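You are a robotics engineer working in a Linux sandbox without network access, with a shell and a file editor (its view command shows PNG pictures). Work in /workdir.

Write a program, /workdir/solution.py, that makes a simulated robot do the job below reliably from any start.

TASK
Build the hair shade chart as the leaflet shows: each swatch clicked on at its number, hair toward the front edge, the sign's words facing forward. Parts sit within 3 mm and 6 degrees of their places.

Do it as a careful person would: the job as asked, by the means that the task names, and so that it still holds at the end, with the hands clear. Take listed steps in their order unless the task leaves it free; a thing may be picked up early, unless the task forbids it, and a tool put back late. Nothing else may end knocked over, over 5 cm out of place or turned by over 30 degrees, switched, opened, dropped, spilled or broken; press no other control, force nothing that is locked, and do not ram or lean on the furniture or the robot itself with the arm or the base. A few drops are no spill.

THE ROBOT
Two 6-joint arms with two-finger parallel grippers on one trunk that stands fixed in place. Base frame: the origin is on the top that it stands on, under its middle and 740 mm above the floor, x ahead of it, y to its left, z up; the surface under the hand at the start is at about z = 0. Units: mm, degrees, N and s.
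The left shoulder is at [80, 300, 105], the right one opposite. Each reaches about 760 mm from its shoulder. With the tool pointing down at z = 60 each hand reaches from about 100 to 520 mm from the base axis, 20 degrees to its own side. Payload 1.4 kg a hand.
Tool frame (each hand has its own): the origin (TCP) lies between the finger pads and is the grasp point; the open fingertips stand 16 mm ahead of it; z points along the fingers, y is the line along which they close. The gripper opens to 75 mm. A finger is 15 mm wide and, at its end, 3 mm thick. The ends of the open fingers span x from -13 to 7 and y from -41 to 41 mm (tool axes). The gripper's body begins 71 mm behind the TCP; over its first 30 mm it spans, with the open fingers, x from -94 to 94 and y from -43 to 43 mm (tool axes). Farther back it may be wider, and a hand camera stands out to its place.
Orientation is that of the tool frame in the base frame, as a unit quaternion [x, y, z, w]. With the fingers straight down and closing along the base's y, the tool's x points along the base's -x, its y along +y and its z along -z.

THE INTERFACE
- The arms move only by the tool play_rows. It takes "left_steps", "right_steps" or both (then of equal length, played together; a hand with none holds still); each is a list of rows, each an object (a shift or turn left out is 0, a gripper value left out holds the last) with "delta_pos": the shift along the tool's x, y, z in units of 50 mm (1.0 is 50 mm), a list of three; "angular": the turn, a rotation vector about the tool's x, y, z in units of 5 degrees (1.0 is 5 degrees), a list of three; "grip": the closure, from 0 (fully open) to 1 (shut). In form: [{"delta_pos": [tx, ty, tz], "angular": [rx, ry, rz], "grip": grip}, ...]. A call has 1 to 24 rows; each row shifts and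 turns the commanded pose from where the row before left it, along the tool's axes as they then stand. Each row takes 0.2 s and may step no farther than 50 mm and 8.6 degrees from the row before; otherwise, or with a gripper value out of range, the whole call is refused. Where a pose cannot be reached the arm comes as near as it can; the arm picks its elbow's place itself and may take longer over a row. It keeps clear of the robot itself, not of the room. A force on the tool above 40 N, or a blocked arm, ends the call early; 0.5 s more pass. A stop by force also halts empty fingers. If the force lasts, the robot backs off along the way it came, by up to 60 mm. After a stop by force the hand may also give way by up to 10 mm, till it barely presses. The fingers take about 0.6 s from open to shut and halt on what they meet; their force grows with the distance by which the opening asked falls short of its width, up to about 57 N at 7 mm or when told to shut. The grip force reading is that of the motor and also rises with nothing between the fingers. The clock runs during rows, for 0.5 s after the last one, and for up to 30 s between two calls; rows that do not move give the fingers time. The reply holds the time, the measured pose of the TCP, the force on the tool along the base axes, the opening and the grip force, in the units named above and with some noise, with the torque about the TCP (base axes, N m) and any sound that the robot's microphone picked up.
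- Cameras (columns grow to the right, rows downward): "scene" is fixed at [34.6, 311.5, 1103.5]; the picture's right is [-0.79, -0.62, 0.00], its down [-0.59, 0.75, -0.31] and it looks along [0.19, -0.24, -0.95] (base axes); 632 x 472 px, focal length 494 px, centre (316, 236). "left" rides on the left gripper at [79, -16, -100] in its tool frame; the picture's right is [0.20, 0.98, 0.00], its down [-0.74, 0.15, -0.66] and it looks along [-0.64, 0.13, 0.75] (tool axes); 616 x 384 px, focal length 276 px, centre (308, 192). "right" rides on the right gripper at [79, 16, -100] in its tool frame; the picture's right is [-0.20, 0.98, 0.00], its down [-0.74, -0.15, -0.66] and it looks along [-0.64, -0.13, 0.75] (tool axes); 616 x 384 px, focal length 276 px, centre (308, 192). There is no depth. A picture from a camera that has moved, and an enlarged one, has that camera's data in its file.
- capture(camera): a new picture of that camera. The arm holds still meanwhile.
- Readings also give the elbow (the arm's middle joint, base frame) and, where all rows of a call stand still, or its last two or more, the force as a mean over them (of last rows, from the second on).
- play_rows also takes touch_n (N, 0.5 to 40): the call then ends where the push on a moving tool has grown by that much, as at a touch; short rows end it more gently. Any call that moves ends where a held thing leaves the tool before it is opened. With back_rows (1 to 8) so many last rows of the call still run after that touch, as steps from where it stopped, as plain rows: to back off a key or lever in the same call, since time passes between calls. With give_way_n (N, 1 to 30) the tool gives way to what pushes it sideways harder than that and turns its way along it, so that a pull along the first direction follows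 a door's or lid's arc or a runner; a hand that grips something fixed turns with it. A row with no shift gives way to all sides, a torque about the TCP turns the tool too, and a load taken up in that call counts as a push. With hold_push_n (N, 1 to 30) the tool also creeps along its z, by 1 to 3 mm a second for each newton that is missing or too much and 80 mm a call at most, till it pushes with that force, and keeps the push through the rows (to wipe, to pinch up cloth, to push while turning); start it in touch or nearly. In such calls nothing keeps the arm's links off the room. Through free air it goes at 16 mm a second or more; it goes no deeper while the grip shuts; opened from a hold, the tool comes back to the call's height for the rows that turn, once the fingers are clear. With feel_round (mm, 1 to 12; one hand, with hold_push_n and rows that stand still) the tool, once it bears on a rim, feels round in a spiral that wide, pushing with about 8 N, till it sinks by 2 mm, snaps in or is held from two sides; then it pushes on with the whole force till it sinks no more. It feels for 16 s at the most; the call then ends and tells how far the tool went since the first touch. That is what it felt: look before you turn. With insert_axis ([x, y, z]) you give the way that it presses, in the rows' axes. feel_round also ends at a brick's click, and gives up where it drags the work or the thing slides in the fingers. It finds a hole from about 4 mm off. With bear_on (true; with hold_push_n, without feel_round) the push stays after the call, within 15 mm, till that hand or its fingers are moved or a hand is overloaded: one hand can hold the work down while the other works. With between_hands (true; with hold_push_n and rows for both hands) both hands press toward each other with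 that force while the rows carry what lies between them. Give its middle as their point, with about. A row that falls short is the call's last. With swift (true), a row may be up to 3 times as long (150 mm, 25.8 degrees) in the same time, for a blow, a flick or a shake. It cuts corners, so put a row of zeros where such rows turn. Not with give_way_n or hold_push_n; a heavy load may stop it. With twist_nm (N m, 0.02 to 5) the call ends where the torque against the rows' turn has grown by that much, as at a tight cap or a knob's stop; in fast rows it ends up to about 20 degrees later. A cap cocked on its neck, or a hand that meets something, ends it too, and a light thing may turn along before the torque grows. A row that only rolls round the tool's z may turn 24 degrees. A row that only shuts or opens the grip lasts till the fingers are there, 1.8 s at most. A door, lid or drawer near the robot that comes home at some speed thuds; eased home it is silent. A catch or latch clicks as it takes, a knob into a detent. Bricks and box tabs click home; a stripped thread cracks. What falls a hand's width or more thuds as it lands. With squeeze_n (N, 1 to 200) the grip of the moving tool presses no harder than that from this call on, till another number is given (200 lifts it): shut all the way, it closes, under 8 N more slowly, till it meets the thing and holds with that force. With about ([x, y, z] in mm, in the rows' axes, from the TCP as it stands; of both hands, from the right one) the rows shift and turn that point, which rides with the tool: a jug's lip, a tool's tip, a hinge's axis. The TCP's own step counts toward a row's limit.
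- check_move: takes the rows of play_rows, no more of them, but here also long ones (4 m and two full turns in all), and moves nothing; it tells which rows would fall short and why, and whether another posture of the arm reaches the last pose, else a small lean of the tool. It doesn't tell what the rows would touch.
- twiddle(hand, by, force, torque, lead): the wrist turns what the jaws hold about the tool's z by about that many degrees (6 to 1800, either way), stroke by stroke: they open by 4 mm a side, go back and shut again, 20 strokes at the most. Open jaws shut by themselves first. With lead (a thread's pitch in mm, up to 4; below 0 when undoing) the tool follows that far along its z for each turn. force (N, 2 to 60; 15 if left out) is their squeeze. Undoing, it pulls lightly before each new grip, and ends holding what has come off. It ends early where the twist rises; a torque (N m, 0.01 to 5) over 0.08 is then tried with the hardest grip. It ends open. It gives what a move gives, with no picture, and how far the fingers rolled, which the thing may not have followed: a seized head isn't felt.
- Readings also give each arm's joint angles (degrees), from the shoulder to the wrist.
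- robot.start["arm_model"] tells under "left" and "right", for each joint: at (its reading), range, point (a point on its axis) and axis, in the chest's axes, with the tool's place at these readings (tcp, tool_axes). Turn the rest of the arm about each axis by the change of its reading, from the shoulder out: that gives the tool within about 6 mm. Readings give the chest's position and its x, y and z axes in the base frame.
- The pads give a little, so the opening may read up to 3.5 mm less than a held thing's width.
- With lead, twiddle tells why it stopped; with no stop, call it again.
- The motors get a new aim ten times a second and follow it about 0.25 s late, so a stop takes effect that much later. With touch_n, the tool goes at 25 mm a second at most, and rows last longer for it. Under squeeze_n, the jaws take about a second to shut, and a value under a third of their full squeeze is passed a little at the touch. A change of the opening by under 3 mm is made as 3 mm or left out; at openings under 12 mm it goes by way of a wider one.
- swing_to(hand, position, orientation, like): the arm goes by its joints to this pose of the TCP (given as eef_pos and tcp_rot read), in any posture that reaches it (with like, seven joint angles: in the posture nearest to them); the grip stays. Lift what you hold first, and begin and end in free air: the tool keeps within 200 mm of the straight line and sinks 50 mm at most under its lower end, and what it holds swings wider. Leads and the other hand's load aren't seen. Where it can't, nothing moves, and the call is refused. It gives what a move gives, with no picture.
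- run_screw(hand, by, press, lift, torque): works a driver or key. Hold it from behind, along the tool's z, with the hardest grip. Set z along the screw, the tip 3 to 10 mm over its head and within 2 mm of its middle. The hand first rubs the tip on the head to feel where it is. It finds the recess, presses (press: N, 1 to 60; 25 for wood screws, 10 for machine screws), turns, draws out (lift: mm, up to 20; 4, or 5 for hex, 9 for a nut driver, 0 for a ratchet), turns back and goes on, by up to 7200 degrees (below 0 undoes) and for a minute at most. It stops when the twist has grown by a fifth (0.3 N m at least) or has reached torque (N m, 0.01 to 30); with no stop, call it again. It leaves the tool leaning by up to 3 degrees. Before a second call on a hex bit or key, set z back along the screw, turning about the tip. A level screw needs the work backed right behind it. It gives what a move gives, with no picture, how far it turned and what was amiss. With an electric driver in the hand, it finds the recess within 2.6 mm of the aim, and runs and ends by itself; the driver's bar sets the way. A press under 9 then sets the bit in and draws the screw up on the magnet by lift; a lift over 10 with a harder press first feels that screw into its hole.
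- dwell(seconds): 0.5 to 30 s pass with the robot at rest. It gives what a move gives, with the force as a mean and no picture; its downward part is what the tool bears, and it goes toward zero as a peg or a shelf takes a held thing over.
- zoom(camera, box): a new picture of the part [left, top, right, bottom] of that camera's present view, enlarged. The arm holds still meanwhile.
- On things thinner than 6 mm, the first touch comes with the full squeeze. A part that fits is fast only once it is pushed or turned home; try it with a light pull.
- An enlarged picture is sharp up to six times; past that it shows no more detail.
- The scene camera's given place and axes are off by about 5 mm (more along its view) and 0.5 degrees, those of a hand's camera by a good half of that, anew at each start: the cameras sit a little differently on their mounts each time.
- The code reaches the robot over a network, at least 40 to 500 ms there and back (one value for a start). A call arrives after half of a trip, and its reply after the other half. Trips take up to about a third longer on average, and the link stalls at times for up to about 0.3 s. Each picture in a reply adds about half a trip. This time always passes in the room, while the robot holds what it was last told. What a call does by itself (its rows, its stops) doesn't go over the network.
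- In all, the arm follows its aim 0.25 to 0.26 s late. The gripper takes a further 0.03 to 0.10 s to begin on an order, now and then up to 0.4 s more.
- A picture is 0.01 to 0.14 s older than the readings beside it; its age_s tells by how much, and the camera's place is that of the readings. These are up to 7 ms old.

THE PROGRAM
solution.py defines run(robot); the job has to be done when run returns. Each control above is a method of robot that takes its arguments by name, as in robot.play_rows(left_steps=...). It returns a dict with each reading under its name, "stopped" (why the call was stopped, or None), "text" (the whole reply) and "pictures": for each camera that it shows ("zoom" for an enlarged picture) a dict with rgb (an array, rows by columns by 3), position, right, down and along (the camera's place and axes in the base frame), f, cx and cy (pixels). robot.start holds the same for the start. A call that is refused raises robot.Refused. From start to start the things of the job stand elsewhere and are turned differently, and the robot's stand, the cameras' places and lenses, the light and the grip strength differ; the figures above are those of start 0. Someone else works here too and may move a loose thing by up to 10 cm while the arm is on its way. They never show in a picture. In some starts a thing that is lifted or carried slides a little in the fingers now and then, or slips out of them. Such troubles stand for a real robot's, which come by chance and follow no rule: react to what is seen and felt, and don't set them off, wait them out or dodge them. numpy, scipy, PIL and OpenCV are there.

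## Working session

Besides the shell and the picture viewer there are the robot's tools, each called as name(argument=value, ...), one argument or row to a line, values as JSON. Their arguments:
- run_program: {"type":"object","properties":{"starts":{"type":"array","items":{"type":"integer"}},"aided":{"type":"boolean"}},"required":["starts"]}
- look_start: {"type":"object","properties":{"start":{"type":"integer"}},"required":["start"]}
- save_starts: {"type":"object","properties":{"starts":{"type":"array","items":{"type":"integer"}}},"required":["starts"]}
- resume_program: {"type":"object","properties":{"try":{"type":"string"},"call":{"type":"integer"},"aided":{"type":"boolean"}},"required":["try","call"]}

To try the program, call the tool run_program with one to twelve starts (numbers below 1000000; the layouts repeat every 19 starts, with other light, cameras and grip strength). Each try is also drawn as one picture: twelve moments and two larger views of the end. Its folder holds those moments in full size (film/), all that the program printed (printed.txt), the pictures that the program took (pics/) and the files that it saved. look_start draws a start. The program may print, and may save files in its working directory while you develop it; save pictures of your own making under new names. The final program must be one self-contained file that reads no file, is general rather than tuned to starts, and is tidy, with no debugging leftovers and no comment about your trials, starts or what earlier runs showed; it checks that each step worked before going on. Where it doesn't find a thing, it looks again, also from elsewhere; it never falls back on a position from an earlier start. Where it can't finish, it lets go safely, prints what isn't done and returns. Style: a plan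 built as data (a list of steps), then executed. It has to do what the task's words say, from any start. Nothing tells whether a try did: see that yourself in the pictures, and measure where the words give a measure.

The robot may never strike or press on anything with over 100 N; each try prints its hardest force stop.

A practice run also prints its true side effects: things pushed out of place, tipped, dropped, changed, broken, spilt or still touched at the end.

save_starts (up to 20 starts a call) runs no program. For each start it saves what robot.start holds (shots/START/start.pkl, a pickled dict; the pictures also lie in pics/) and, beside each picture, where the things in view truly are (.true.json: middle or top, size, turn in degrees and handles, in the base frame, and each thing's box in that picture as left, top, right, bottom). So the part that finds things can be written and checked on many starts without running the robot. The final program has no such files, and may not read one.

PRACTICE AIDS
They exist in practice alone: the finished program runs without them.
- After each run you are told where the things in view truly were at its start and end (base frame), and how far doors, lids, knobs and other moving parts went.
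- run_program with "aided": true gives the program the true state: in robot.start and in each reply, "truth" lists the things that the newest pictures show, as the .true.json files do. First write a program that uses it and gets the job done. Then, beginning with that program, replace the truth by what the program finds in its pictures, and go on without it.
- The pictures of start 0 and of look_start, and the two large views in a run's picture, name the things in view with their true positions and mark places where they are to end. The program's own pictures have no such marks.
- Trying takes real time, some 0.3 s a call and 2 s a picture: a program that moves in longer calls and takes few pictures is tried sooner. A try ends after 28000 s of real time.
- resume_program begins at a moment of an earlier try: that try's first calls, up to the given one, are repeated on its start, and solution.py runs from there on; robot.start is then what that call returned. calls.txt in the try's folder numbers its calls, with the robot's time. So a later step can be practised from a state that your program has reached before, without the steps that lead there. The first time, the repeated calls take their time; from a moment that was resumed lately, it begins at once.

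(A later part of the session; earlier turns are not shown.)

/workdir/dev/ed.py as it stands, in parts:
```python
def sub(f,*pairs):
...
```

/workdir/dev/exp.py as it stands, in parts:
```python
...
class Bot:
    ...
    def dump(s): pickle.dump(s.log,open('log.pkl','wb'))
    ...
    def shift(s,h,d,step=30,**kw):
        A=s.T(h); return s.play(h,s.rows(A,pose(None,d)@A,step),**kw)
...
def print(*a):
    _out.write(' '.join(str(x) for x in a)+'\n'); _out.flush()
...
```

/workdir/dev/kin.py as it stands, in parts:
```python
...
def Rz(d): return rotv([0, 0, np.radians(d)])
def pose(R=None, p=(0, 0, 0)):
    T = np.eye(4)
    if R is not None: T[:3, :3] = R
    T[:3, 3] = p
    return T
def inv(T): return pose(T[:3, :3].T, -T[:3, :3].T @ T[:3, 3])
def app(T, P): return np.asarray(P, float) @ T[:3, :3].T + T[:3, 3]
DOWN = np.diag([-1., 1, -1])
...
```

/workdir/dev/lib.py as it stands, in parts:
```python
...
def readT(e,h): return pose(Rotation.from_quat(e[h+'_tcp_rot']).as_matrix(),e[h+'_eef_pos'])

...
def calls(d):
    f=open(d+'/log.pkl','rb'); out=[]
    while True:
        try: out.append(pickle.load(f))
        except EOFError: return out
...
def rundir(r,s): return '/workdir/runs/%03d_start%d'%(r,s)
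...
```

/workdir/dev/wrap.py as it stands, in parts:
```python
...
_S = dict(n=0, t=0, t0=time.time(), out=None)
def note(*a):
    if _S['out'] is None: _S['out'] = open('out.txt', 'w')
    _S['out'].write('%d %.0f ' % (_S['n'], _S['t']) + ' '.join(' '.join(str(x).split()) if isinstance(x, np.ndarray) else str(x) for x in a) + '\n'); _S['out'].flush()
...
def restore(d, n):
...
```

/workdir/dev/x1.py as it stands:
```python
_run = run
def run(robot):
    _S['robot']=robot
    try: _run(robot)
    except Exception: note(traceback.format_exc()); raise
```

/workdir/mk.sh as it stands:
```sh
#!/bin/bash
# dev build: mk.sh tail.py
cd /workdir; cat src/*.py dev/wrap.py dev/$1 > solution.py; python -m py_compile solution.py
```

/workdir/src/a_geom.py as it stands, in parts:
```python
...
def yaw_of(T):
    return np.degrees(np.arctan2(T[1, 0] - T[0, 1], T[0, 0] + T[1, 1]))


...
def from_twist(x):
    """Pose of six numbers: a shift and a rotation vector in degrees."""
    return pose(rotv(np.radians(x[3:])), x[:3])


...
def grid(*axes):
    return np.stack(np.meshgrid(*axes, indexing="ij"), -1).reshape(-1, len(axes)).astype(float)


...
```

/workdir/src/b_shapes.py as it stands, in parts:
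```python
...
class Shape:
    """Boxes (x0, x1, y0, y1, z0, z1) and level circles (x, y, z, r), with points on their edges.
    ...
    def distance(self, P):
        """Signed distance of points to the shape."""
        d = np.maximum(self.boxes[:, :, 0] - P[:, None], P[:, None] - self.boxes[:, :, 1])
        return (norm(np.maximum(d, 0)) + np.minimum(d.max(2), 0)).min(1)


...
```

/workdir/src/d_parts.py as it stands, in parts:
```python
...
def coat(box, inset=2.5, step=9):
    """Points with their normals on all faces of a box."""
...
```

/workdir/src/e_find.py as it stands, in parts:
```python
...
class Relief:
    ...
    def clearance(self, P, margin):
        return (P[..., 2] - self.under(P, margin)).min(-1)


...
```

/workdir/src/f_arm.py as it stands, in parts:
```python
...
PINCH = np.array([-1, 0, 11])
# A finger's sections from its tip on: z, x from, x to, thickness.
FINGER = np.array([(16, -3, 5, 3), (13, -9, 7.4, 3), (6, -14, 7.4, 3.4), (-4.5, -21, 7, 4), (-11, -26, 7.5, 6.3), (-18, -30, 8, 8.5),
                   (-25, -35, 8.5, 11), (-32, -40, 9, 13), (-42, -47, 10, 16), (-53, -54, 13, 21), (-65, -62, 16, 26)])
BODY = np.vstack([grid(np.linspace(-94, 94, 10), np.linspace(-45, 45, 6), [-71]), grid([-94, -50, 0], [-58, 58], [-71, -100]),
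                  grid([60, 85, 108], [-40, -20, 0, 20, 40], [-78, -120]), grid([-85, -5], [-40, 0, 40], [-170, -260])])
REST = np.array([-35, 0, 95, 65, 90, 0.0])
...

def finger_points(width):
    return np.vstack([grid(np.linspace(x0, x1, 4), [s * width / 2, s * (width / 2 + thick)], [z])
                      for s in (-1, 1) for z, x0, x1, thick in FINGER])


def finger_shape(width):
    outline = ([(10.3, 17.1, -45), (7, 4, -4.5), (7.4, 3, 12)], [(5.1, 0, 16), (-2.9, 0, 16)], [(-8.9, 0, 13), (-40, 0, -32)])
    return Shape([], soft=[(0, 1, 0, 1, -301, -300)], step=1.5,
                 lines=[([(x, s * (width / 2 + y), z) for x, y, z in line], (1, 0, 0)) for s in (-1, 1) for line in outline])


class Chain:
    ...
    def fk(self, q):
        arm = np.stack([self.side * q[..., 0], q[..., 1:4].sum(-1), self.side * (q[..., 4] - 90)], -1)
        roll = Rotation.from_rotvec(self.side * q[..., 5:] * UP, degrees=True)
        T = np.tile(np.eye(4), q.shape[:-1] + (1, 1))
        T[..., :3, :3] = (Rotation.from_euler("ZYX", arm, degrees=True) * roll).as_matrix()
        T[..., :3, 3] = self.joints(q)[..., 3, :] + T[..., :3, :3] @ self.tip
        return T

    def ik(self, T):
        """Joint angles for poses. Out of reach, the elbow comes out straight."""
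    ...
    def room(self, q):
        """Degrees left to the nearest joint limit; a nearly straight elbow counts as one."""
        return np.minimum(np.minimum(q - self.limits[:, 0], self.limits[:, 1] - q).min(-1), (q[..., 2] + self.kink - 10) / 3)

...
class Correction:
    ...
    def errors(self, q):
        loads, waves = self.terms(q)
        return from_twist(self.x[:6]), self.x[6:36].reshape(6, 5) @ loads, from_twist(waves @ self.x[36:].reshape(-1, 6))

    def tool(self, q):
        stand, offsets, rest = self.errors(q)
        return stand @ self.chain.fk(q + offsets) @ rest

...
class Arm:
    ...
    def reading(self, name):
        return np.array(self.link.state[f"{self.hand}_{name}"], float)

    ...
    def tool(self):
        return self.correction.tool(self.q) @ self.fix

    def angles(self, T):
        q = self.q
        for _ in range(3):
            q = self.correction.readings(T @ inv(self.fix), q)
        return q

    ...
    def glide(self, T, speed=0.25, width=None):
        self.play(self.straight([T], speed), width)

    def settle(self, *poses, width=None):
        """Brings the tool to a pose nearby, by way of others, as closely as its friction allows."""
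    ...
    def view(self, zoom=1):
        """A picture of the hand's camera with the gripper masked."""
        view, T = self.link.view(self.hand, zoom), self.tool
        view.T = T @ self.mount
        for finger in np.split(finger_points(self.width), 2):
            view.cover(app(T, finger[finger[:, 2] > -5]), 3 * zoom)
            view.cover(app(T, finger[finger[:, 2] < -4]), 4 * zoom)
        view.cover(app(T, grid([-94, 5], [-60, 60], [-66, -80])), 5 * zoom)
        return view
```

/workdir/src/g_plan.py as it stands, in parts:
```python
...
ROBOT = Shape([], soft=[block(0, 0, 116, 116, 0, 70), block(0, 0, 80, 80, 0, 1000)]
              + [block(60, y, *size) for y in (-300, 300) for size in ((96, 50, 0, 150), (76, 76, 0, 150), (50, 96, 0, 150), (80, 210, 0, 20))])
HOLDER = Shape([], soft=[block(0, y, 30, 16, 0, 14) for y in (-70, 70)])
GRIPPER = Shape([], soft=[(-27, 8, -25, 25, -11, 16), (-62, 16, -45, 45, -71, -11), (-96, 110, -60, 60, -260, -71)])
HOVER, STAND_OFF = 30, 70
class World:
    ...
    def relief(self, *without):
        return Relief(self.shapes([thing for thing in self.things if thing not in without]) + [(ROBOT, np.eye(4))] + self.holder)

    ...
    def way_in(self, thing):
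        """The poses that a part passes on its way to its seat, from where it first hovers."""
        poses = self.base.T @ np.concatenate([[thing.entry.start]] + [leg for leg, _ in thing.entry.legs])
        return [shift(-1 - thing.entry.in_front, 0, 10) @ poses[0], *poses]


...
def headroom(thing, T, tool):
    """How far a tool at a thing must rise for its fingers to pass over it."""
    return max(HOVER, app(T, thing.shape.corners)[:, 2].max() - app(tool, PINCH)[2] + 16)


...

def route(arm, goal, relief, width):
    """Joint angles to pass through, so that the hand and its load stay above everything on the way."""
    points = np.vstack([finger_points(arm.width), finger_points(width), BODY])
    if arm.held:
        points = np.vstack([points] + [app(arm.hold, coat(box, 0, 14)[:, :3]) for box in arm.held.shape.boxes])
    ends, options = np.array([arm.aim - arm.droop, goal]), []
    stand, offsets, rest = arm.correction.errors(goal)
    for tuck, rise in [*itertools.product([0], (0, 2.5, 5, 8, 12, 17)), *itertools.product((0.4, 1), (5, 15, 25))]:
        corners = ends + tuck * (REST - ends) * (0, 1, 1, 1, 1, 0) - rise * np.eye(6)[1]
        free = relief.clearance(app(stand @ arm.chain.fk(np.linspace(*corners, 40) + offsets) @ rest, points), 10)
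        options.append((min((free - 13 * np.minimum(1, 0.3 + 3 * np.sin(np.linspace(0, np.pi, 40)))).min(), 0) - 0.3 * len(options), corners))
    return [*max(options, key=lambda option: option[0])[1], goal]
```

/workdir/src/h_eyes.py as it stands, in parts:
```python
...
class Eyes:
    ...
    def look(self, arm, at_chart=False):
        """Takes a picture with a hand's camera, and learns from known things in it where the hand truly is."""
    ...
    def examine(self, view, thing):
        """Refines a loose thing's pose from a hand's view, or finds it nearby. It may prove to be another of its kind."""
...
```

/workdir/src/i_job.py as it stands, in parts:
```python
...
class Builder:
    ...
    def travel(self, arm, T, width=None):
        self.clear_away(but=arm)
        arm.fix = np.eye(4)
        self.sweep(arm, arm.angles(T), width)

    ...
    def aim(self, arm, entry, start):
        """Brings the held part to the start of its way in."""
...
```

View /workdir/v/a.jpg

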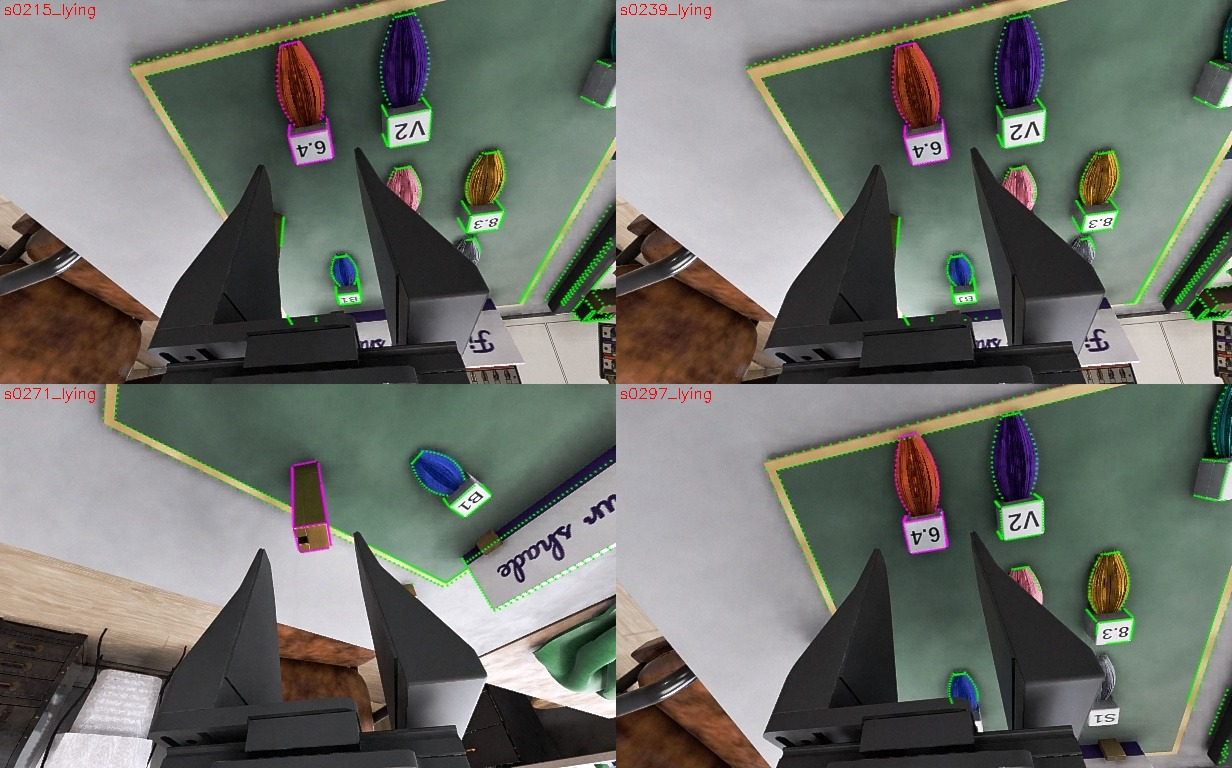

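```bash
cd /workdir && grep -n "brushing =" keep/src_023/*.py; cat > dev/t18.py <<'EOF'
exec(open('/workdir/dev/lib.py').read())
d=rundir(23,105)
b=restore(d,220); w=b.world
L=calls(d); C={n:e for n,_,_,e in L}; A={n:(nm,a) for n,nm,a,e in L}
arm=b.arms[1]; post=w.parts[-3]
for n in range(239,248): print(n,A[n][0],[ (k,len(v)) for k,v in A[n][1].items()], C[n].get('right_eef_pos'), C[n].get('right_wrist_force'), C[n].get('right_wrist_torque'),C[n].get('right_gripper_width'), C[n].get('right_joint angles'))
T=readT(C[243],'right')
for i,r in enumerate(A[244][1]['right_steps']):
    T=T@from_twist(np.r_[np.array(r['delta_pos'])*50,np.array(r['angular'])*5]); q=arm.chain.ik(T); U=arm.correction.tool(q)
    print(i+1,U[:3,3],q, app(inv(U),app(post.T,(0,0,70))))
print(C[244]['text'])
EOF
python dev/t18.py
```

```text
keep/src_023/g_plan.py:82:        brushing = sum(fee * (relief.clearance(shanks, margin) < 3) for margin, fee in ((4, 1.5), (10, 1.5), (15, 0.6)))
239 capture [('camera', 5)] None None None None None
240 play_rows [('right_steps', 13)] [236.1, -293.7, 30.8] [-1.1, 0.7, 4.5] [-0.19, -0.29, -0.01] 35.4 [3.7, -11.5, 0.0, 136.2, 51.2, 93.3, 5.5]
241 play_rows [('right_steps', 10)] [237.3, -293.6, 30.7] [-0.8, 0.7, 3.9] [-0.18, -0.28, 0.0] 35.4 [3.8, -11.5, 0.0, 136.2, 51.0, 93.3, 5.4]
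242 play_rows [('right_steps', 2)] [236.9, -293.5, 30.4] [0.7, -0.2, 7.5] [-0.1, 0.07, 0.01] 18.5 [3.8, -11.5, 0.0, 136.3, 50.9, 93.2, 5.4]
243 play_rows [('right_steps', 5)] [237.5, -294.1, 61.0] [0.1, -1.3, -1.0] [-0.04, 0.0, 0.0] 18.5 [3.7, -13.6, 0.0, 130.7, 58.7, 93.3, 5.3]
244 play_rows [('right_steps', 23)] [280.4, -359.5, 100.5] [0.2, 0.3, 0.4] [0.03, 0.01, 0.0] 18.5 [-22.7, -15.5, 0.0, 123.2, 60.9, 92.4, 58.1]
245 swing_to [('hand', 4), ('position', 3), ('orientation', 4), ('like', 7)] [280.3, -359.9, 100.5] [0.5, 0.2, -0.3] [0.02, 0.01, -0.03] 18.5 [-22.8, -15.5, 0.0, 123.2, 60.9, 92.4, 58.1]
246 swing_to [('hand', 5), ('position', 3), ('orientation', 4), ('like', 7)] [280.4, -359.6, 100.5] [0.5, 0.0, 0.1] [-0.02, -0.01, 0.0] 18.5 [-22.8, -15.5, 0.0, 123.2, 60.9, 92.4, 58.1]
247 play_rows [('right_steps', 2)] [280.4, -359.6, 100.5] [0.2, -0.6, 0.6] [-0.02, -0.03, -0.01] 18.5 [-22.8, -15.5, 0.0, 123.2, 60.9, 92.4, 58.1]
1 [ 242.62 -297.03   68.67] [  3.74 -13.61 128.7   59.01  93.15   5.33] [-52.4  -48.06  -3.19]
2 [ 259.32 -294.97   84.29] [  3.75 -13.46 124.71  59.7   92.78   5.34] [-34.11 -50.03  12.68]
3 [ 280.33 -292.25  106.93] [  3.76 -13.25 119.29  60.63  92.27   5.35] [ -8.2  -53.14  32.65]
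4 [ 290.07 -293.14  118.78] [  2.85 -13.2  116.64  61.09  92.03   7.15] [  2.71 -52.67  42.11]
5 [ 289.87 -297.61  118.37] [  1.01 -13.31 116.84  61.05  92.05  10.78] [ -1.9  -47.9   42.18]
6 [ 289.79 -302.06  118.  ] [ -0.83 -13.43 117.05  61.01  92.08  14.41] [ -5.49 -42.81  42.18]
7 [ 289.84 -306.54  117.67] [ -2.68 -13.55 117.26  60.98  92.11  18.05] [ -8.03 -37.54  42.12]
8 [ 290.01 -311.07  117.37] [ -4.52 -13.67 117.47  60.94  92.14  21.68] [ -9.51 -32.23  41.99]
9 [ 290.3 -315.7  117.1] [ -6.37 -13.78 117.68  60.9   92.17  25.31] [ -9.95 -26.99  41.79]
10 [ 290.69 -320.45  116.86] [ -8.21 -13.9  117.88  60.87  92.2   28.95] [ -9.35 -21.97  41.52]
11 [ 291.17 -325.35  116.65] [-10.05 -14.02 118.09  60.83  92.22  32.58] [ -7.78 -17.28  41.19]
12 [ 291.7  -330.44  116.47] [-11.9  -14.14 118.3   60.79  92.25  36.21] [ -5.27 -13.05  40.79]
13 [ 292.26 -335.73  116.31] [-13.74 -14.26 118.51  60.76  92.28  39.84] [-1.89 -9.39 40.33]
14 [ 292.83 -341.25  116.17] [-15.58 -14.38 118.71  60.72  92.31  43.48] [ 2.27 -6.39 39.82]
15 [ 293.35 -347.01  116.04] [-17.43 -14.49 118.92  60.68  92.34  47.11] [ 7.13 -4.16 39.25]
16 [ 293.8  -353.01  115.94] [-19.27 -14.61 119.13  60.65  92.36  50.74] [12.57 -2.79 38.62]
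17 [ 294.14 -359.27  115.85] [-21.11 -14.73 119.34  60.61  92.39  54.37] [18.49 -2.33 37.95]
18 [ 294.34 -365.77  115.77] [-22.96 -14.85 119.55  60.57  92.42  58.  ] [24.76 -2.86 37.23]
19 [ 276.98 -360.1    93.89] [-23.11 -15.38 124.55  59.71  92.88  58.27] [13.32 17.67 19.07]
20 [ 256.75 -352.77   71.64] [-23.13 -15.94 129.89  58.78  93.37  58.27] [ 0.75 38.76 -2.04]
21 [ 240.87 -346.92   56.17] [-23.15 -16.35 133.81  58.1   93.73  58.26] [ -8.31  53.51 -18.62]
22 [ 232.66 -343.88   48.76] [-23.15 -16.55 135.76  57.76  93.91  58.26] [-12.76  60.6  -27.2 ]
23 [ 232.66 -343.88   48.76] [-23.15 -16.55 135.76  57.76  93.91  58.26] [-12.76  60.6  -27.2 ]
t: 496.4
left_eef_pos: [314.5, 479.1, 165.7]
left_tcp_rot: [-0.296, 0.939, 0.05, 0.166]
left_wrist_force: [-0.9, 1.5, -0.7]
left_wrist_torque: [0.02, 0.0, 0.03]
left_gripper_width: 0.0
left_gripper_force: 37.2
left_joint angles: [-35.3, 0.2, 0.0, 95.1, 64.7, 89.7, -0.2]
left_elbow: [76.9, 312.0, 368.9]
right_eef_pos: [280.4, -359.5, 100.5]
right_tcp_rot: [0.647, 0.756, 0.01, 0.101]
right_wrist_force: [0.2, 0.3, 0.4]
right_wrist_torque: [0.03, 0.01, 0.0]
right_gripper_width: 18.5
right_gripper_force: 49.8
right_joint angles: [-22.7, -15.5, 0.0, 123.2, 60.9, 92.4, 58.1]
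right_elbow: [13.0, -280.2, 359.1]
right joints allow a turn about the tool's z of: [60.0, -190.0]
chest position: [0.1, -0.1, 105.1]
chest axes: [[1.0, 0.0, 0.0], [0.0, 1.0, 0.0], [0.0, 0.0, 1.0]]
stops so far: 1, the hardest at 40 N
stopped in row 21 (right hand): the force on the tool passed its limit at 40 N (the readings are from after the stop); the commanded pose is now the measured one
```

```bash
cd /workdir && cat dev/x8.py; sed -n 205,216p runs/023_start105/calls.txt | cut -c1-150
```

```text
def run(robot):
    _S['robot']=robot; _S['n']=653
    try:
        b=restore('/workdir/runs/023_start102',653); b.link.state=robot.start; w=b.world
        robot.start=pickle.load(open('/workdir/runs/023_start102/start.pkl','rb')); pickle.dump(robot.start,open('start.pkl','wb'))
        sign=w.parts[-1]; rng=np.random.default_rng(1); home=shift(z=6)@w.holder[0][1]; sign.beside_holder=home@shift(-34); sign.lose()
        for cycle in range(7):
            b.stale=True; sign.effort=0
            b.carry_out(b.plan,8)
            note('CYCLE',cycle,sign.seated)
            if not sign.seated or cycle==6: break
            sign.seated=False; m=b.choose_move(sign); b.approach(sign,m); b.pick(sign,m); sign.seated=False; arm=m.arm
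            s=rng.uniform(0.0,0.7); T=between(shift(-80,0,30)@home,w.way_in(sign)[0],s); T=shift(z=15)@T@turned_about(np.zeros(3),Ry(5*(-1)**cycle))
            b.travel(arm,T@inv(arm.hold)); arm.grip(20); note('DROPPED',cycle,s,T[:3,3],T[:3,2])
            sign.blunders[:]=[m]; b.upset=True
        b.finish()
    except Exception: note(traceback.format_exc())
    raise SystemError
205 421.9 s play_rows
206 422.0 s capture
207 424.8 s play_rows
208 428.0 s play_rows
209 429.2 s play_rows
210 430.9 s play_rows
211 430.9 s capture
212 434.2 s play_rows
213 438.2 s play_rows
214 443.9 s play_rows
215 444.0 s capture
216 447.7 s play_rows
```

```bash
cd /workdir && cat > dev/x9.py <<'EOF'
def run(robot):
    _S['robot']=robot; _S['n']=213
    try:
        b=restore('/workdir/runs/023_start105',213); b.link.state=robot.start; w=b.world
        robot.start=pickle.load(open('/workdir/runs/023_start105/start.pkl','rb')); pickle.dump(robot.start,open('start.pkl','wb'))
        post=w.parts[-3]; arm=b.arms[1]
        def at(x,y,z): return pose(Rz(yaw)@DOWN,app(post.T,(0,0,70)))@shift(-x,-y,-z)
        sweeps=[('-x',0,[(x-9,0) for x in np.arange(-9,-72,-3.)]),('+x',0,[(x+9,0) for x in np.arange(5,22,2.)]),
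                ('y@-5',20,[(-5,-19-t) for t in np.arange(1,34,2.)]),('y@-62',20,[(-62,-19-t) for t in np.arange(10,36,3.)])]
        for name,width,spots in sweeps:
            yaw=yaw_of(post.T)%90
            b.travel(arm,at(0,0,32),45); b.eyes.examine(b.eyes.look(arm),post); yaw=yaw_of(post.T)%90
            post.T=pose(Rz(yaw),post.T[:3,3])
            z=24
            for x,y in spots:
                arm.glide(shift(z=6)@arm.tool); arm.settle(at(x,y,z+5),width=width)
                z+=3
                while z>-52:
                    z-=3; arm.glide(at(x,y,z),0.1); P=app(inv(arm.tool),app(post.T,(0,0,70)))
                    if P[2]-z>3: break
                note('PROBE',name,(x,y),z,P,arm.reading('wrist_force')); z=P[2]
                if z<-50: break
            arm.glide(shift(z=30-z)@arm.tool)
        b.travel(arm,at(0,0,32),45); b.eyes.examine(b.eyes.look(arm),post)
    except Exception: note(traceback.format_exc())
    raise SystemError
EOF
./mk.sh x9.py
```

```text
(no output)
```

resume_program(
  try="023_start105",
  call=213,
)

```text
start 105: the program crashed; ended at 627 s after 134 calls; force stops 0; side effects: none; picture: runs/028_start105/film.png
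truly, at the start (base frame, mm): chart base middle [355.0, 52.0, 15.0], turned -90.0 degrees; sign post middle [480.0, -422.0, 9.0], turned -138.0 degrees; sign post middle [297.0, -339.0, 41.0], turned -136.0 degrees; chart sign middle [470.0, -240.0, 37.0], turned -90.0 degrees; fashion shade strip middle [336.0, 373.0, 16.0], turned -90.0 degrees; natural shade strip middle [228.0, 373.0, 16.0], turned -90.0 degrees; warm shade strip middle [471.0, 428.0, 16.0], turned -85.0 degrees; hair swatch middle [299.0, -291.0, 14.0], turned -90.0 degrees; hair swatch middle [385.0, -238.0, 14.0], turned -90.0 degrees; hair swatch middle [213.0, -185.0, 14.0], turned -90.0 degrees; hair swatch middle [299.0, -132.0, 14.0], turned -90.0 degrees; hair swatch middle [385.0, -132.0, 14.0], turned -90.0 degrees; hair swatch middle [213.0, -291.0, 14.0], turned -90.0 degrees; hair swatch middle [299.0, -185.0, 14.0], turned -90.0 degrees; hair swatch middle [299.0, -238.0, 14.0], turned -90.0 degrees; hair swatch middle [213.0, -238.0, 14.0], turned -90.0 degrees
truly, at the end (base frame, mm): chart base middle [355.0, 52.0, 15.0], turned -90.0 degrees; sign post middle [480.0, -422.0, 9.0], turned -138.0 degrees; sign post middle [327.0, -307.0, 15.0], turned -30.0 degrees; chart sign middle [470.0, -240.0, 37.0], turned -90.0 degrees; fashion shade strip middle [251.0, 52.0, 26.0], turned -90.0 degrees; natural shade strip middle [418.0, 51.0, 26.0], turned -90.0 degrees; warm shade strip middle [335.0, 52.0, 26.0], turned -90.0 degrees; hair swatch middle [412.0, 129.0, 29.0], turned -90.0 degrees; hair swatch middle [411.0, 78.0, 29.0], turned -93.0 degrees; hair swatch middle [411.0, 25.0, 29.0], turned -91.0 degrees; hair swatch middle [411.0, -26.0, 29.0], turned -92.0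 degrees; hair swatch middle [328.0, 131.0, 29.0], turned -93.0 degrees; hair swatch middle [213.0, -291.0, 14.0], turned -90.0 degrees; hair swatch middle [299.0, -185.0, 14.0], turned -90.0 degrees; hair swatch middle [299.0, -238.0, 14.0], turned -90.0 degrees; hair swatch middle [213.0, -238.0, 14.0], turned -90.0 degrees
Traceback (most recent call last):
  File "solution.py", line 2136, in run
    raise SystemError
SystemError
```

```bash
cd /workdir; grep -v settle runs/028_start105/out.txt | cut -c1-200
```

```text
215 442   look right False [-1.31 -0.5 -0.42 -0.07 0.04 0.2 ] sigma [2.19 2.22 1.77 0.51 0.51 0.48] 0.79 1876
215 442   lying left post [ 0.08 -0.11 -0.33 -0.31 0.07 -0.42] [0.93 0.79 0.7 ]
225 457 PROBE -x (np.float64(-18.0), 0) 3 [-19.78 -1.11 7.49] [-1. -0.4 3.8]
229 463 PROBE -x (np.float64(-21.0), 0) 4.488999483655078 [-21.23 -0.16 7.87] [0.7 0.3 4.3]
234 470 PROBE -x (np.float64(-24.0), 0) 1.8673016761587888 [-24.96 -0.69 5.27] [ 0.1 -0.5 2.8]
239 477 PROBE -x (np.float64(-27.0), 0) -0.7277125511125604 [-27.58 -1.17 3.32] [ 0.7 -0.6 5.6]
244 484 PROBE -x (np.float64(-30.0), 0) -2.6791931716874444 [-30.08 -0.5 1.65] [0.1 0.1 5.3]
250 492 PROBE -x (np.float64(-33.0), 0) -7.350517224534528 [-33.81 -0.71 -2.71] [-0.1 0.7 6.3]
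256 501 PROBE -x (np.float64(-36.0), 0) -11.70563201241987 [-36.85 -0.07 -6.27] [ 0.1 -0.1 6.5]
261 508 PROBE -x (np.float64(-39.0), 0) -12.272742042533906 [-39.65 -0.27 -8.95] [ 0.1 -0.6 4.4]
279 531 PROBE -x (np.float64(-42.0), 0) -53.94602722299659 [-42.59 -0.69 -52.65] [-0.9 -1. 2. ]
282 535   look right False [ 0.13 1.28 0.73 -0.1 0.17 -0.17] sigma [1.22 1.21 1.21 0.32 0.33 0.31] 0.72 1881
282 535   lying left post [-1.75 8.09 0.11 0.5 0.33 -1.36] [0.46 0.34 0. ]
282 535   lying left post [ 8.07 16.76 0.13 2.4 -1.83 -1.28] [0.62 0.48 0. ]
282 535   DISMISS left post [ 294.6 -345.43 5.67]
282 535   hunt left post [ 297.13 -333.33 15. ] 42 90 [0.92 0.78 0.07 0.23]
309 571 PROBE +x (np.float64(14.0), 0) -48 [ 13.56 1.94 -43.41] [-0.5 -0.1 2.5]
313 577 PROBE +x (np.float64(16.0), 0) -46.41183142873842 [ 15.72 -0.54 -42.71] [0.3 0. 3.6]
318 584 PROBE +x (np.float64(18.0), 0) -48.70501822930688 [ 16.99 -0.7 -44.23] [-0.4 -1.2 5.5]
322 590 PROBE +x (np.float64(20.0), 0) -47.23268947132663 [ 19.83 -0.98 -43.9 ] [1.3 0.5 4.3]
326 597 PROBE +x (np.float64(22.0), 0) -46.898678635006995 [ 22.15 -0.17 -43.66] [0.2 0.1 4.1]
331 604 PROBE +x (np.float64(24.0), 0) -49.65569909562636 [ 22.95 -0.52 -44.12] [0.8 0.4 7. ]
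335 610 PROBE +x (np.float64(26.0), 0) -47.1166923406937 [ 24.99 -0.54 -43.88] [-1. 0.6 3.3]
339 616 PROBE +x (np.float64(28.0), 0) -46.88243566543509 [ 26.72 -0.81 -43.76] [-0.9 1.3 2.5]
344 623 PROBE +x (np.float64(30.0), 0) -49.757101406706965 [ 29.98 -0.83 -43.9 ] [1.3 1.2 8. ]
347 627   look right False [-0.76 0.23 -0.27 0.02 0.02 -0.09] sigma [1.13 1.13 1.11 0.29 0.29 0.29] 0.74 2008
347 627   lying left post [ 3.92 1.52 -0.38 -0.9 -2.34 3.08] [0.58 0.45 0. ]
347 627   lying left post [10.48 6.59 -0.04 -3.36 -1.73 1.43] [0.62 0.6 0. ]
347 627   DISMISS left post [ 297.13 -333.33 15. ]
347 627   hunt left post [ 299.28 -336.51 13.83] 44 90 [ 0.89 0.93 0.03 -0.17]
347 627 Traceback (most recent call last):
  File "solution.py", line 2122, in run
    b.travel(arm,at(0,0,32),45); b.eyes.examine(b.eyes.look(arm),post); yaw=yaw_of(post.T)%90
                                 ~~~~~~~~~~~~~~^^^^^^^^^^^^^^^^^^^^^^^
  File "solution.py", line 1709, in examine
    raise Setback("it is not where it seemed to be")
<run_path>.Setback: it is not where it seemed to be
```

```bash
cd /workdir && cat dev/pl.py; nproc; free -g | head -2; (python dev/pl.py h0 > /tmp/p0_old.txt 2>&1 & python dev/pl.py h1 > /tmp/p1_old.txt 2>&1; wait); cat /tmp/p0_old.txt /tmp/p1_old.txt | cut -c1-400
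```

```text
exec(open('/workdir/dev/lib.py').read())
SRC={0:('runs/020_start76',34),1:('runs/017_start39',33),2:('runs/017_start40',33),3:('v/w330033',1),4:('v/w23',0),5:('runs/020_start81',33),6:('runs/017_start44',34),7:('v/w26',0),8:('runs/020_start84',33),9:('runs/017_start47',32),10:('runs/020_start86',32),11:('runs/020_start87',32),12:('v/w69',0),13:('runs/017_start32',34),14:('v/w33',0),16:('v/w16',0),17:('v/w36',0),18:('v/w37',0)}
def layout(k):
    d,n=SRC[k]; b=restore('/workdir/'+d,n); w=b.world
    if not w.holder and w.parts[-1].T is not None: w.holder=[(HOLDER, shift(z=-w.parts[-1].T[2, 3]) @ w.parts[-1].T)]
    return b
if __name__=='__main__':
  S=list(SRC)[int(sys.argv[1][1])::2] if sys.argv[1][0]=='h' else [int(s) for s in sys.argv[1].split(',')]
  for s in S:
    b=layout(s); w=b.world; out=[]; t0=time.time(); n=0; worst=0
    for t in w.parts:
        if t.T is None: out.append(t.name+':unseen'); t.T=w.seat(t); t.seated=True; continue
        cs=[];hs=''
        for k in range(8):
            t1=time.time(); m=clearing_move(w,b.arms,t) or onward_move(w,b.arms,t); worst=max(worst,time.time()-t1)
            if m is None: cs.append(np.inf); break
            cs.append(m.cost); m.thing.T=m.target; n+=1; hs+=m.arm.hand[0]+('H' if app(m.grip,PINCH)[0]<-20 else '')+('Z' if m.width==17 else '')+('(%s %s %d)'%(m.thing.name,np.round(m.target[:2,3]),tilt_of(m.target)) if m.thing is not t else '')
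            if m.final: break
        if cs[0]>3.6 or len(cs)>2 or 'H' in hs or 'Z' in hs or '(' in hs: out.append('%s:%s %s'%(t.name,hs,np.round(cs,1)))
        t.T=w.seat(t); t.seated=True
    print(s,'moves',n,'%.0fs worst %.0f'%(time.time()-t0,worst),'; '.join(out),flush=True)
2
               total        used        free      shared  buff/cache   available
Mem:               3           0           3           0           0           3
0 moves 23 15s worst 3 
2 moves 24 27s worst 12 right post:rrr [3.9 2.1 0. ]
4 moves 24 18s worst 3 
6 moves 23 19s worst 6 swatch 6.4:r(left post [ 326. -436.] 0)rr [1.1 1.2 0.1]
8 moves 24 29s worst 13 right post:rrr [3.2 2.1 0. ]
10 moves 24 29s worst 11 swatch 6.4:r(right post [ 326. -436.] 0)rr [1.1 1.4 0.2]; left post:rrl [3.4 2.1 0.1]
12 moves 22 12s worst 2 
14 moves 24 26s worst 11 right post:rrr [3.9 2.2 0. ]
17 moves 24 27s worst 12 left post:rrl [3.9 2.1 0. ]
1 moves 24 26s worst 11 right post:rrl [4.  2.4 0.2]
3 moves 24 16s worst 3 
5 moves 22 14s worst 3 
7 moves 25 38s worst 13 swatch 1.0:r(left post [ 134. -412.] 0)rl [1.3 1.3 0.2]; right post:rrr [3.3 2.1 0.1]
9 moves 21 13s worst 3 swatch 6.4:r [5.1]
11 moves 25 22s worst 5 swatch V2:r(left post [134.  68.] 0)rr [1.3 1.8 0.2]
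13 moves 23 14s worst 2 
16 moves 21 12s worst 3 swatch 10.0:unseen
18 moves 22 12s worst 3 
```

```bash
cd /workdir && cat > /tmp/e.py <<'EOF'
exec(open('/workdir/dev/ed.py').read())
sub('f_arm', "# A finger's sections from its tip on: z, x from, x to, thickness.", "# A finger's sections from its tip on (z, x from, x to, thickness): as the hand's camera sees it, and the room that it needs.",
"BODY = np.vstack(", "WEDGE = np.vstack([FINGER[:2], np.linspace(FINGER[2], (-65, -88, 16, 26), 10)])\nBODY = np.vstack(",
("def finger_points(width):", "def finger_shape"), '''def finger_points(width, sections=WEDGE):
    return np.vstack([grid(np.linspace(x0, x1, 3 + int((x1 - x0) / 20)), [s * width / 2, s * (width / 2 + thick)], [z])
                      for s in (-1, 1) for z, x0, x1, thick in sections])


def finger_shape''',
"for finger in np.split(finger_points(self.width), 2):", "for finger in np.split(finger_points(self.width, FINGER), 2):")
sub('g_plan', "GRIPPER = Shape([], soft=[(-27, 8, -25, 25, -11, 16), (-62, 16, -45, 45, -71, -11),", "GRIPPER = Shape([], soft=[(-32, 8, -25, 25, -11, 16), (-62, 13, -37, 37, -40, -11), (-94, 16, -45, 45, -71, -40),\n                         ",
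"((4, 1.5), (10, 1.5), (15, 0.6))", "((4, 2), (9, 1.4))",
("def route(arm, goal, relief, width):", "[1], goal]"), '''def route(arm, goal, relief, width):
    """Joint angles to pass through, so that the hand and its load stay above everything on the way."""
    points = np.vstack([finger_points(arm.width), finger_points(width), BODY])
    if arm.held:
        points = np.vstack([points] + [app(arm.hold, coat(box, 0, 14)[:, :3]) for box in arm.held.shape.boxes])
    ends, (stand, offsets, rest) = np.array([arm.aim - arm.droop, goal]), arm.correction.errors(goal)

    def lack(start, end, margin, wanted):
        poses = stand @ arm.chain.fk(np.linspace(start, end, 40) + offsets) @ rest
        return max(0, (wanted - relief.clearance(app(poses, points), margin)).max())

    def raised(height):
        upright = arm.chain.ik(shift(z=height) @ arm.chain.fk(ends))
        return np.where(arm.chain.room(upright)[:, None] > 2, upright, ends - height / 7 * np.eye(6)[1])

    options = [ends, *map(raised, (15, 30, 50, 75, 110))]
    options += [ends + tuck * (REST - ends) * (0, 1, 1, 1, 1, 0) - rise * np.eye(6)[1] for tuck in (0.4, 1) for rise in (5, 15, 25)]
    arch = 13 * np.minimum(1, 0.3 + 3 * np.sin(np.linspace(0, np.pi, 40)))
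    faults = [lack(ends[0], up, 5, 0) + lack(up, over, 10, arch) + lack(over, goal, 5, 0) for up, over in options]
    return [*options[np.argmin(faults + 0.3 * np.arange(len(options)))], goal]''')
EOF
cat dev/ed.py; python /tmp/e.py; grep -n "def finger_points" -A8 src/f_arm.py; tail -8 src/g_plan.py; grep -n GRIPPER -A1 src/g_plan.py | head -4
```

```text
def sub(f,*pairs):
    p='/workdir/'+(f if '/' in f else 'src/'+f+'.py'); s=open(p).read()
    for a,b in zip(pairs[::2],pairs[1::2]):
        if isinstance(a,tuple):
            assert s.count(a[0])==1,(s.count(a[0]),a[0]); i=s.index(a[0]); j=s.index(a[1],i) if a[1] else len(s); s=s[:i]+b+s[j:]
        else:
            assert s.count(a)==1,(s.count(a),a); s=s.replace(a,b)
    open(p,'w').write(s)
18:def finger_points(width, sections=WEDGE):
19-    return np.vstack([grid(np.linspace(x0, x1, 3 + int((x1 - x0) / 20)), [s * width / 2, s * (width / 2 + thick)], [z])
20-                      for s in (-1, 1) for z, x0, x1, thick in sections])
21-
22-
23-def finger_shapedef finger_shape(width):
24-    outline = ([(10.3, 17.1, -45), (7, 4, -4.5), (7.4, 3, 12)], [(5.1, 0, 16), (-2.9, 0, 16)], [(-8.9, 0, 13), (-40, 0, -32)])
25-    return Shape([], soft=[(0, 1, 0, 1, -301, -300)], step=1.5,
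26-                 lines=[([(x, s * (width / 2 + y), z) for x, y, z in line], (1, 0, 0)) for s in (-1, 1) for line in outline])
        upright = arm.chain.ik(shift(z=height) @ arm.chain.fk(ends))
        return np.where(arm.chain.room(upright)[:, None] > 2, upright, ends - height / 7 * np.eye(6)[1])

    options = [ends, *map(raised, (15, 30, 50, 75, 110))]
    options += [ends + tuck * (REST - ends) * (0, 1, 1, 1, 1, 0) - rise * np.eye(6)[1] for tuck in (0.4, 1) for rise in (5, 15, 25)]
    arch = 13 * np.minimum(1, 0.3 + 3 * np.sin(np.linspace(0, np.pi, 40)))
    faults = [lack(ends[0], up, 5, 0) + lack(up, over, 10, arch) + lack(over, goal, 5, 0) for up, over in options]
    return [*options[np.argmin(faults + 0.3 * np.arange(len(options)))], goal][1], goal]
8:GRIPPER = Shape([], soft=[(-32, 8, -25, 25, -11, 16), (-62, 13, -37, 37, -40, -11), (-94, 16, -45, 45, -71, -40),
9-                          (-96, 110, -60, 60, -260, -71)])
--
169:        apart = np.array([GRIPPER.distance(P).min() for P in app(inv(then.grip) @ grips.poses, np.vstack([finger_points(75), BODY]))])
```

```bash
cd /workdir && cat > /tmp/e.py <<'EOF'
exec(open('/workdir/dev/ed.py').read())
sub('f_arm', "def finger_shapedef finger_shape", "def finger_shape")
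sub('g_plan', "    return [*options[np.argmin(faults + 0.3 * np.arange(len(options)))], goal][1], goal]",
'''    best = np.argmin(faults + 0.3 * np.arange(len(options)))
    if best > 5 or faults[best] > 2: note("   ROUTE", arm.held and arm.held.name, best, np.array(faults), arm.chain.fk(ends)[:, :3, 3].ravel())  #D
    return [*options[best], goal]''')
sub('dev/pl.py', "            cs.append(m.cost);", "            routes(b,m); cs.append(m.cost);", "if __name__", '''Arm.width=property(lambda s:s.w)
def routes(b,m):
    w=b.world; arm=m.arm; t=m.thing
    def go(arm,q,width):
        route(arm,q,w.relief(arm.held),width); arm.aim=q+arm.droop; arm.w=width
    for a in b.arms:
        a.fix=np.eye(4); a.w=getattr(a,'w',75)
        if a is not arm and a.aim[0]>-30: go(a,REST,a.w)
    tool=t.T@m.grip; go(arm,arm.angles(shift(z=headroom(t,t.T,tool))@tool),45)
    arm.held,arm.hold,arm.w=t,inv(m.grip),m.width; arm.aim=arm.angles(shift(-t.berth*m.final,0,HOVER)@tool)+arm.droop
    go(arm,arm.angles((w.way_in(t)[0] if m.final else shift(z=20)@m.target)@m.grip),m.width); arm.held=None
    tool=m.target@m.grip; arm.w=m.width+13; arm.aim=arm.angles(shift(z=headroom(t,m.target,tool))@tool)+arm.droop
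if __name__''')
EOF
python /tmp/e.py; (python dev/pl.py h0 > /tmp/p0.txt 2>&1 & python dev/pl.py h1 > /tmp/p1.txt 2>&1; wait); cat /tmp/p0.txt /tmp/p1.txt | cut -c1-300
```

```text
   ROUTE warm strip 6 [150.75 135.36 119.86 102.27  59.6    9.95   0.     0.     0.     0.     0.     0.  ] [491.88 466.23  56.71 358.92  68.09  63.76]
0 moves 23 19s worst 3 
2 moves 24 35s worst 14 right post:rrr [3.9 2.1 0. ]
4 moves 25 29s worst 6 swatch 4.0:r(left post [ 134. -412.] 0)rl [1.2 1.4 0.2]
6 moves 23 23s worst 6 swatch 6.4:r(left post [ 326. -436.] 0)rr [1.1 1.2 0.1]
8 moves 24 36s worst 15 right post:rrr [3.2 2.1 0. ]
   ROUTE None 3 [71.51 56.59 41.65 30.16 30.16 30.16 30.16 30.16 30.16 30.16 30.16 30.16] [ 314.04 -477.87  166.59  321.15 -291.38   51.82]
10 moves 24 36s worst 13 swatch 6.4:r(right post [ 326. -436.] 0)rr [1.1 1.4 0.2]; left post:rrl [3.4 2.1 0.1]
12 moves 22 17s worst 3 
14 moves 24 33s worst 14 right post:rrr [3.9 2.2 0. ]
17 moves 24 34s worst 14 left post:rrl [3.9 2.1 0. ]
1 moves 24 34s worst 13 right post:rrl [4.  2.4 0.2]
3 moves 24 23s worst 3 
5 moves 23 23s worst 6 swatch 5.6:r(right post [ 134. -436.] 0)r [1.2 0.5]
7 moves 26 45s worst 14 swatch 1.0:r(left post [ 134. -412.] 0)rl [1.3 1.3 0.2]; right post:rrr [3.3 2.1 0.1]
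   ROUTE swatch 1.0 5 [ 886.87  871.9   856.92  836.95  811.98  780.91  811.61 1516.79 1512.22 1425.17 1439.49 1411.18] [ 250.43 -246.1    52.98  114.78   67.1    44.98]
   ROUTE None 2 [23.41  8.32  6.11  6.11 20.4  21.43  6.11  6.11  6.11  6.11  6.11  6.11] [ 313.94 -477.82  166.69  153.8  -234.04   53.59]
   ROUTE swatch 6.4 2 [24.41  9.32  6.54  6.54 21.58 20.95  6.54  6.54  6.54  6.54  6.54  6.54] [ 153.8  -234.04   53.59  272.78  131.07   64.74]
9 moves 21 18s worst 3 swatch 6.4:r [5.1]
   ROUTE swatch 8.3 4 [104.7   89.65  74.61  54.55  41.73  41.73  47.77  41.73  41.73  41.73  41.73  41.73] [ 318.86 -181.4    55.45  311.81 -112.95   46.14]
11 moves 25 24s worst 3 
13 moves 23 19s worst 3 
   ROUTE warm strip 6 [129.18 114.11  99.02  78.87  48.62   4.93   0.     0.     0.     0.     0.     0.  ] [464.87 408.9   59.19 338.29  24.93  65.37]
16 moves 21 16s worst 3 swatch 10.0:unseen
18 moves 24 26s worst 6 swatch 1.0:r(right post [ 134. -424.] 0)rl [1.2 1.5 0.3]
```

```bash
cd /workdir && cat > /tmp/e.py <<'EOF'
exec(open('/workdir/dev/ed.py').read())
sub('dev/pl.py', "    tool=t.T@m.grip; go(", '''    for tag,T,wd in (('hover',shift(z=30)@t.T@m.grip,45),('pick',t.T@m.grip,m.width+13),('put',m.target@m.grip,m.width+13)):
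        P=app(T,np.vstack([finger_points(wd),BODY])); P=P[P[:,2]>40]
        D=[(o.shape.distance(app(inv(o.T),P)).min(),o.name) for o in w.things if o is not t and o.T is not None]+[(ROBOT.distance(P).min(),'robot')]
        if min(D)[0]<8: print('   near',tag,t.name,'%.1f'%m.cost,'%.1f'%min(D)[0],min(D)[1],T[:3,3])
    tool=t.T@m.grip; go(''')
EOF
python /tmp/e.py; (python dev/pl.py h0 > /tmp/p0.txt 2>&1 & python dev/pl.py h1 > /tmp/p1.txt 2>&1; wait); cat /tmp/p0.txt /tmp/p1.txt | cut -c1-200 | grep -v ROUTE
```

```text
   near put swatch 4.0 0.5 7.9 natural strip [407.02  97.53  38.73]
   near put sign 2.2 5.9 right post [470.47   9.85  94.55]
0 moves 23 21s worst 3 
   near put swatch 5.6 0.6 7.9 warm strip [319.37 143.8   38.73]
   near put swatch B1 0.2 6.8 fashion strip [244.69  91.05  40.48]
2 moves 24 36s worst 14 right post:rrr [3.9 2.1 0. ]
   near pick left post 1.2 7.7 sign [ 438.65 -218.3    70.27]
4 moves 25 31s worst 7 swatch 4.0:r(left post [ 134. -412.] 0)rl [1.2 1.4 0.2]
   near put swatch 4.0 0.7 7.9 natural strip [411.    84.21  38.73]
6 moves 23 25s worst 6 swatch 6.4:r(left post [ 326. -436.] 0)rr [1.1 1.2 0.1]
   near put swatch 4.0 0.6 7.9 natural strip [410.72  71.08  38.73]
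   near put swatch 5.6 0.5 7.9 warm strip [329.89 127.89  38.73]
   near put swatch B1 0.2 6.8 fashion strip [251.78  80.36  40.48]
8 moves 24 36s worst 14 right post:rrr [3.2 2.1 0. ]
   near put swatch 4.0 0.6 7.9 natural strip [413.78  74.6   38.73]
   near put swatch 5.6 0.5 7.9 warm strip [329.85 126.7   38.73]
10 moves 24 37s worst 14 swatch 6.4:r(right post [ 326. -436.] 0)rr [1.1 1.4 0.2]; left post:rrl [3.4 2.1 0.1]
   near put swatch 1.0 0.6 7.9 natural strip [413.88  93.01  38.73]
   near put swatch 6.4 0.5 6.6 warm strip [334.71  41.83  40.7 ]
12 moves 22 17s worst 3 
   near put swatch 1.0 0.8 7.9 natural strip [415.54  92.72  38.73]
   near put swatch 7.0 0.6 6.6 natural strip [418.61 -11.38  40.7 ]
14 moves 24 34s worst 13 right post:rrr [3.9 2.2 0. ]
   near put swatch 4.0 0.8 7.9 natural strip [412.75  84.22  38.73]
   near put swatch 5.6 0.8 7.9 warm strip [331.97 141.08  38.73]
17 moves 24 35s worst 14 left post:rrl [3.9 2.1 0. ]
   near put swatch V2 0.8 7.9 fashion strip [235.66 187.9   38.73]
1 moves 24 36s worst 14 right post:rrl [4.  2.4 0.2]
3 moves 24 23s worst 3 
   near put swatch 4.0 0.6 7.9 natural strip [407.27  81.11  38.73]
   near put swatch 5.6 0.5 7.9 warm strip [324.09 134.42  38.73]
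5 moves 23 24s worst 6 swatch 5.6:r(right post [ 134. -436.] 0)r [1.2 0.5]
7 moves 26 46s worst 14 swatch 1.0:r(left post [ 134. -412.] 0)rl [1.3 1.3 0.2]; right post:rrr [3.3 2.1 0.1]
   near pick swatch 4.0 0.7 6.6 right post [ 345.2  -185.77   24.43]
   near put swatch 4.0 0.7 7.9 natural strip [362.05 128.81  38.73]
   near hover swatch 6.4 5.1 2.8 robot [ 153.75 -235.04   56.38]
   near pick swatch 6.4 5.1 2.8 robot [ 153.75 -235.04   26.38]
   near pick swatch B1 0.7 6.7 right post [ 345.51 -238.76   24.43]
   near put swatch B1 0.7 7.9 fashion strip [194.08 132.04  38.73]
   near pick right post 0.1 4.4 sign [ 390.9  -221.45   70.27]
9 moves 21 18s worst 3 swatch 6.4:r [5.1]
   near put swatch 10.0 0.6 6.6 natural strip [391.41 -35.99  40.7 ]
11 moves 25 26s worst 3 
   near put swatch 6.4 1.0 5.7 warm strip [315.    41.63  40.74]
   near put swatch V2 0.7 5.7 fashion strip [231.04  93.69  40.74]
13 moves 23 20s worst 3 
   near put swatch 1.0 0.6 7.9 natural strip [397.11  96.58  38.73]
16 moves 21 17s worst 3 swatch 10.0:unseen
   near put swatch 4.0 0.7 7.9 natural strip [416.    94.75  38.73]
   near put swatch 5.6 0.6 7.9 warm strip [331.07 145.21  38.73]
18 moves 24 27s worst 6 swatch 1.0:r(right post [ 134. -424.] 0)rl [1.2 1.5 0.3]
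```

```bash
cd /workdir && cat dev/par.sh dev/sv.py; time dev/par.sh sl 80 | cut -c1-300 | tail -70
```

```text
#!/bin/bash
# par.sh mode start...
export OMP_NUM_THREADS=1 OPENBLAS_NUM_THREADS=1; cd /workdir/dev; m=$1; shift
echo ${@:-20 330033 80 110011 550055 27 69 87 86 47 2 16} | tr ' ' '\n' | xargs -P2 -I{} python sv.py {} $m 2>&1 | cut -c1-500
exec(open('/workdir/dev/lib.py').read())
def one(r,s,mode):
    """mode s: survey and save; l: load and look"""
    global note, snap
    d=f'/workdir/v/w{s}'; os.makedirs(d,exist_ok=True); os.chdir(d)
    log=open(f'{d}/{mode}.txt','w')
    def note(*a): print(*[' '.join(str(x).split()) if isinstance(x,np.ndarray) else x for x in a],file=log,flush=True)
    R=_S['robot']=Replay(rundir(r,s),s); t=time.process_time()
    if mode=='s':
        b=Builder(R,make_parts())
        try: b.survey()
        except Setback as e: print(s,e); return
        os.system('rm -f *.pkl'); _S['n']=0; checkpoint(b,'')
    else:
        b=restore(d,0); R.pics=[p for p in R.pics if p[1]!='scene']*2; b.survey=lambda:None
        def snap(*a): _S['n']=R.n; _snap(*a)
        b.get_ready(); del b.survey; _S['n']=1; checkpoint(b,'')
    off,E=errors(b.world,s); e=np.array(list(E.values())); ok=norm(e)<5
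    sh=lambda n:n.replace('swatch ','').replace(' strip','')
    print(s,'rms',np.round(np.sqrt((e[ok]**2).mean(0)),1),'doubt',*[sh(p.name)+'?'*(p.T is None) for p in b.world.things if p.T is None or p in b.world.doubtful()],'| bad',*[sh(k)+str(np.round(v)) for k,v in E.items() if norm(v)>=5 and not (k[-2:] in('B1','T3','S1','.0') and 45<norm(v)<57)],'| trays',*[np.round(app(b.world.M,t.T[:3,3])[:2]) for t in b.world.trays if t.T is not None],'cpu %.0f'%(time.process_time()-t),flush=True)
if __name__=='__main__':
    a=sys.argv[1]
    for r,s in (SURVEYS[int(a[1])::2] if a[0]=='h' else [x for x in SURVEYS if str(x[1]) in a.split(',')]):
        for m in sys.argv[2]: one(r,s,m)
80 rms [0.8 2.  0.4] doubt left tray right tray natural? 1.0 4.0? 7.0 10.0? 5.6 6.4 8.3? 9.5 V2 B1? T3? S1 right post sign? | bad warm[ 6. 19. -6.] | trays [247. 387.] [ 335. -242.] cpu 68
80 rms [0.5 0.8 0.4] doubt | bad | trays [335. 381.] [ 335. -241.] cpu 49
real	2m0.462s
user	1m56.854s
sys	0m0.380s
```

```bash
cd /workdir && cp -r src keep/src_029 && ./mk.sh x1.py && df -h . | tail -1 && du -sh runs
```

```text
/dev/vda        252G  8.1G   74G  10% /
5.9G	runs
```

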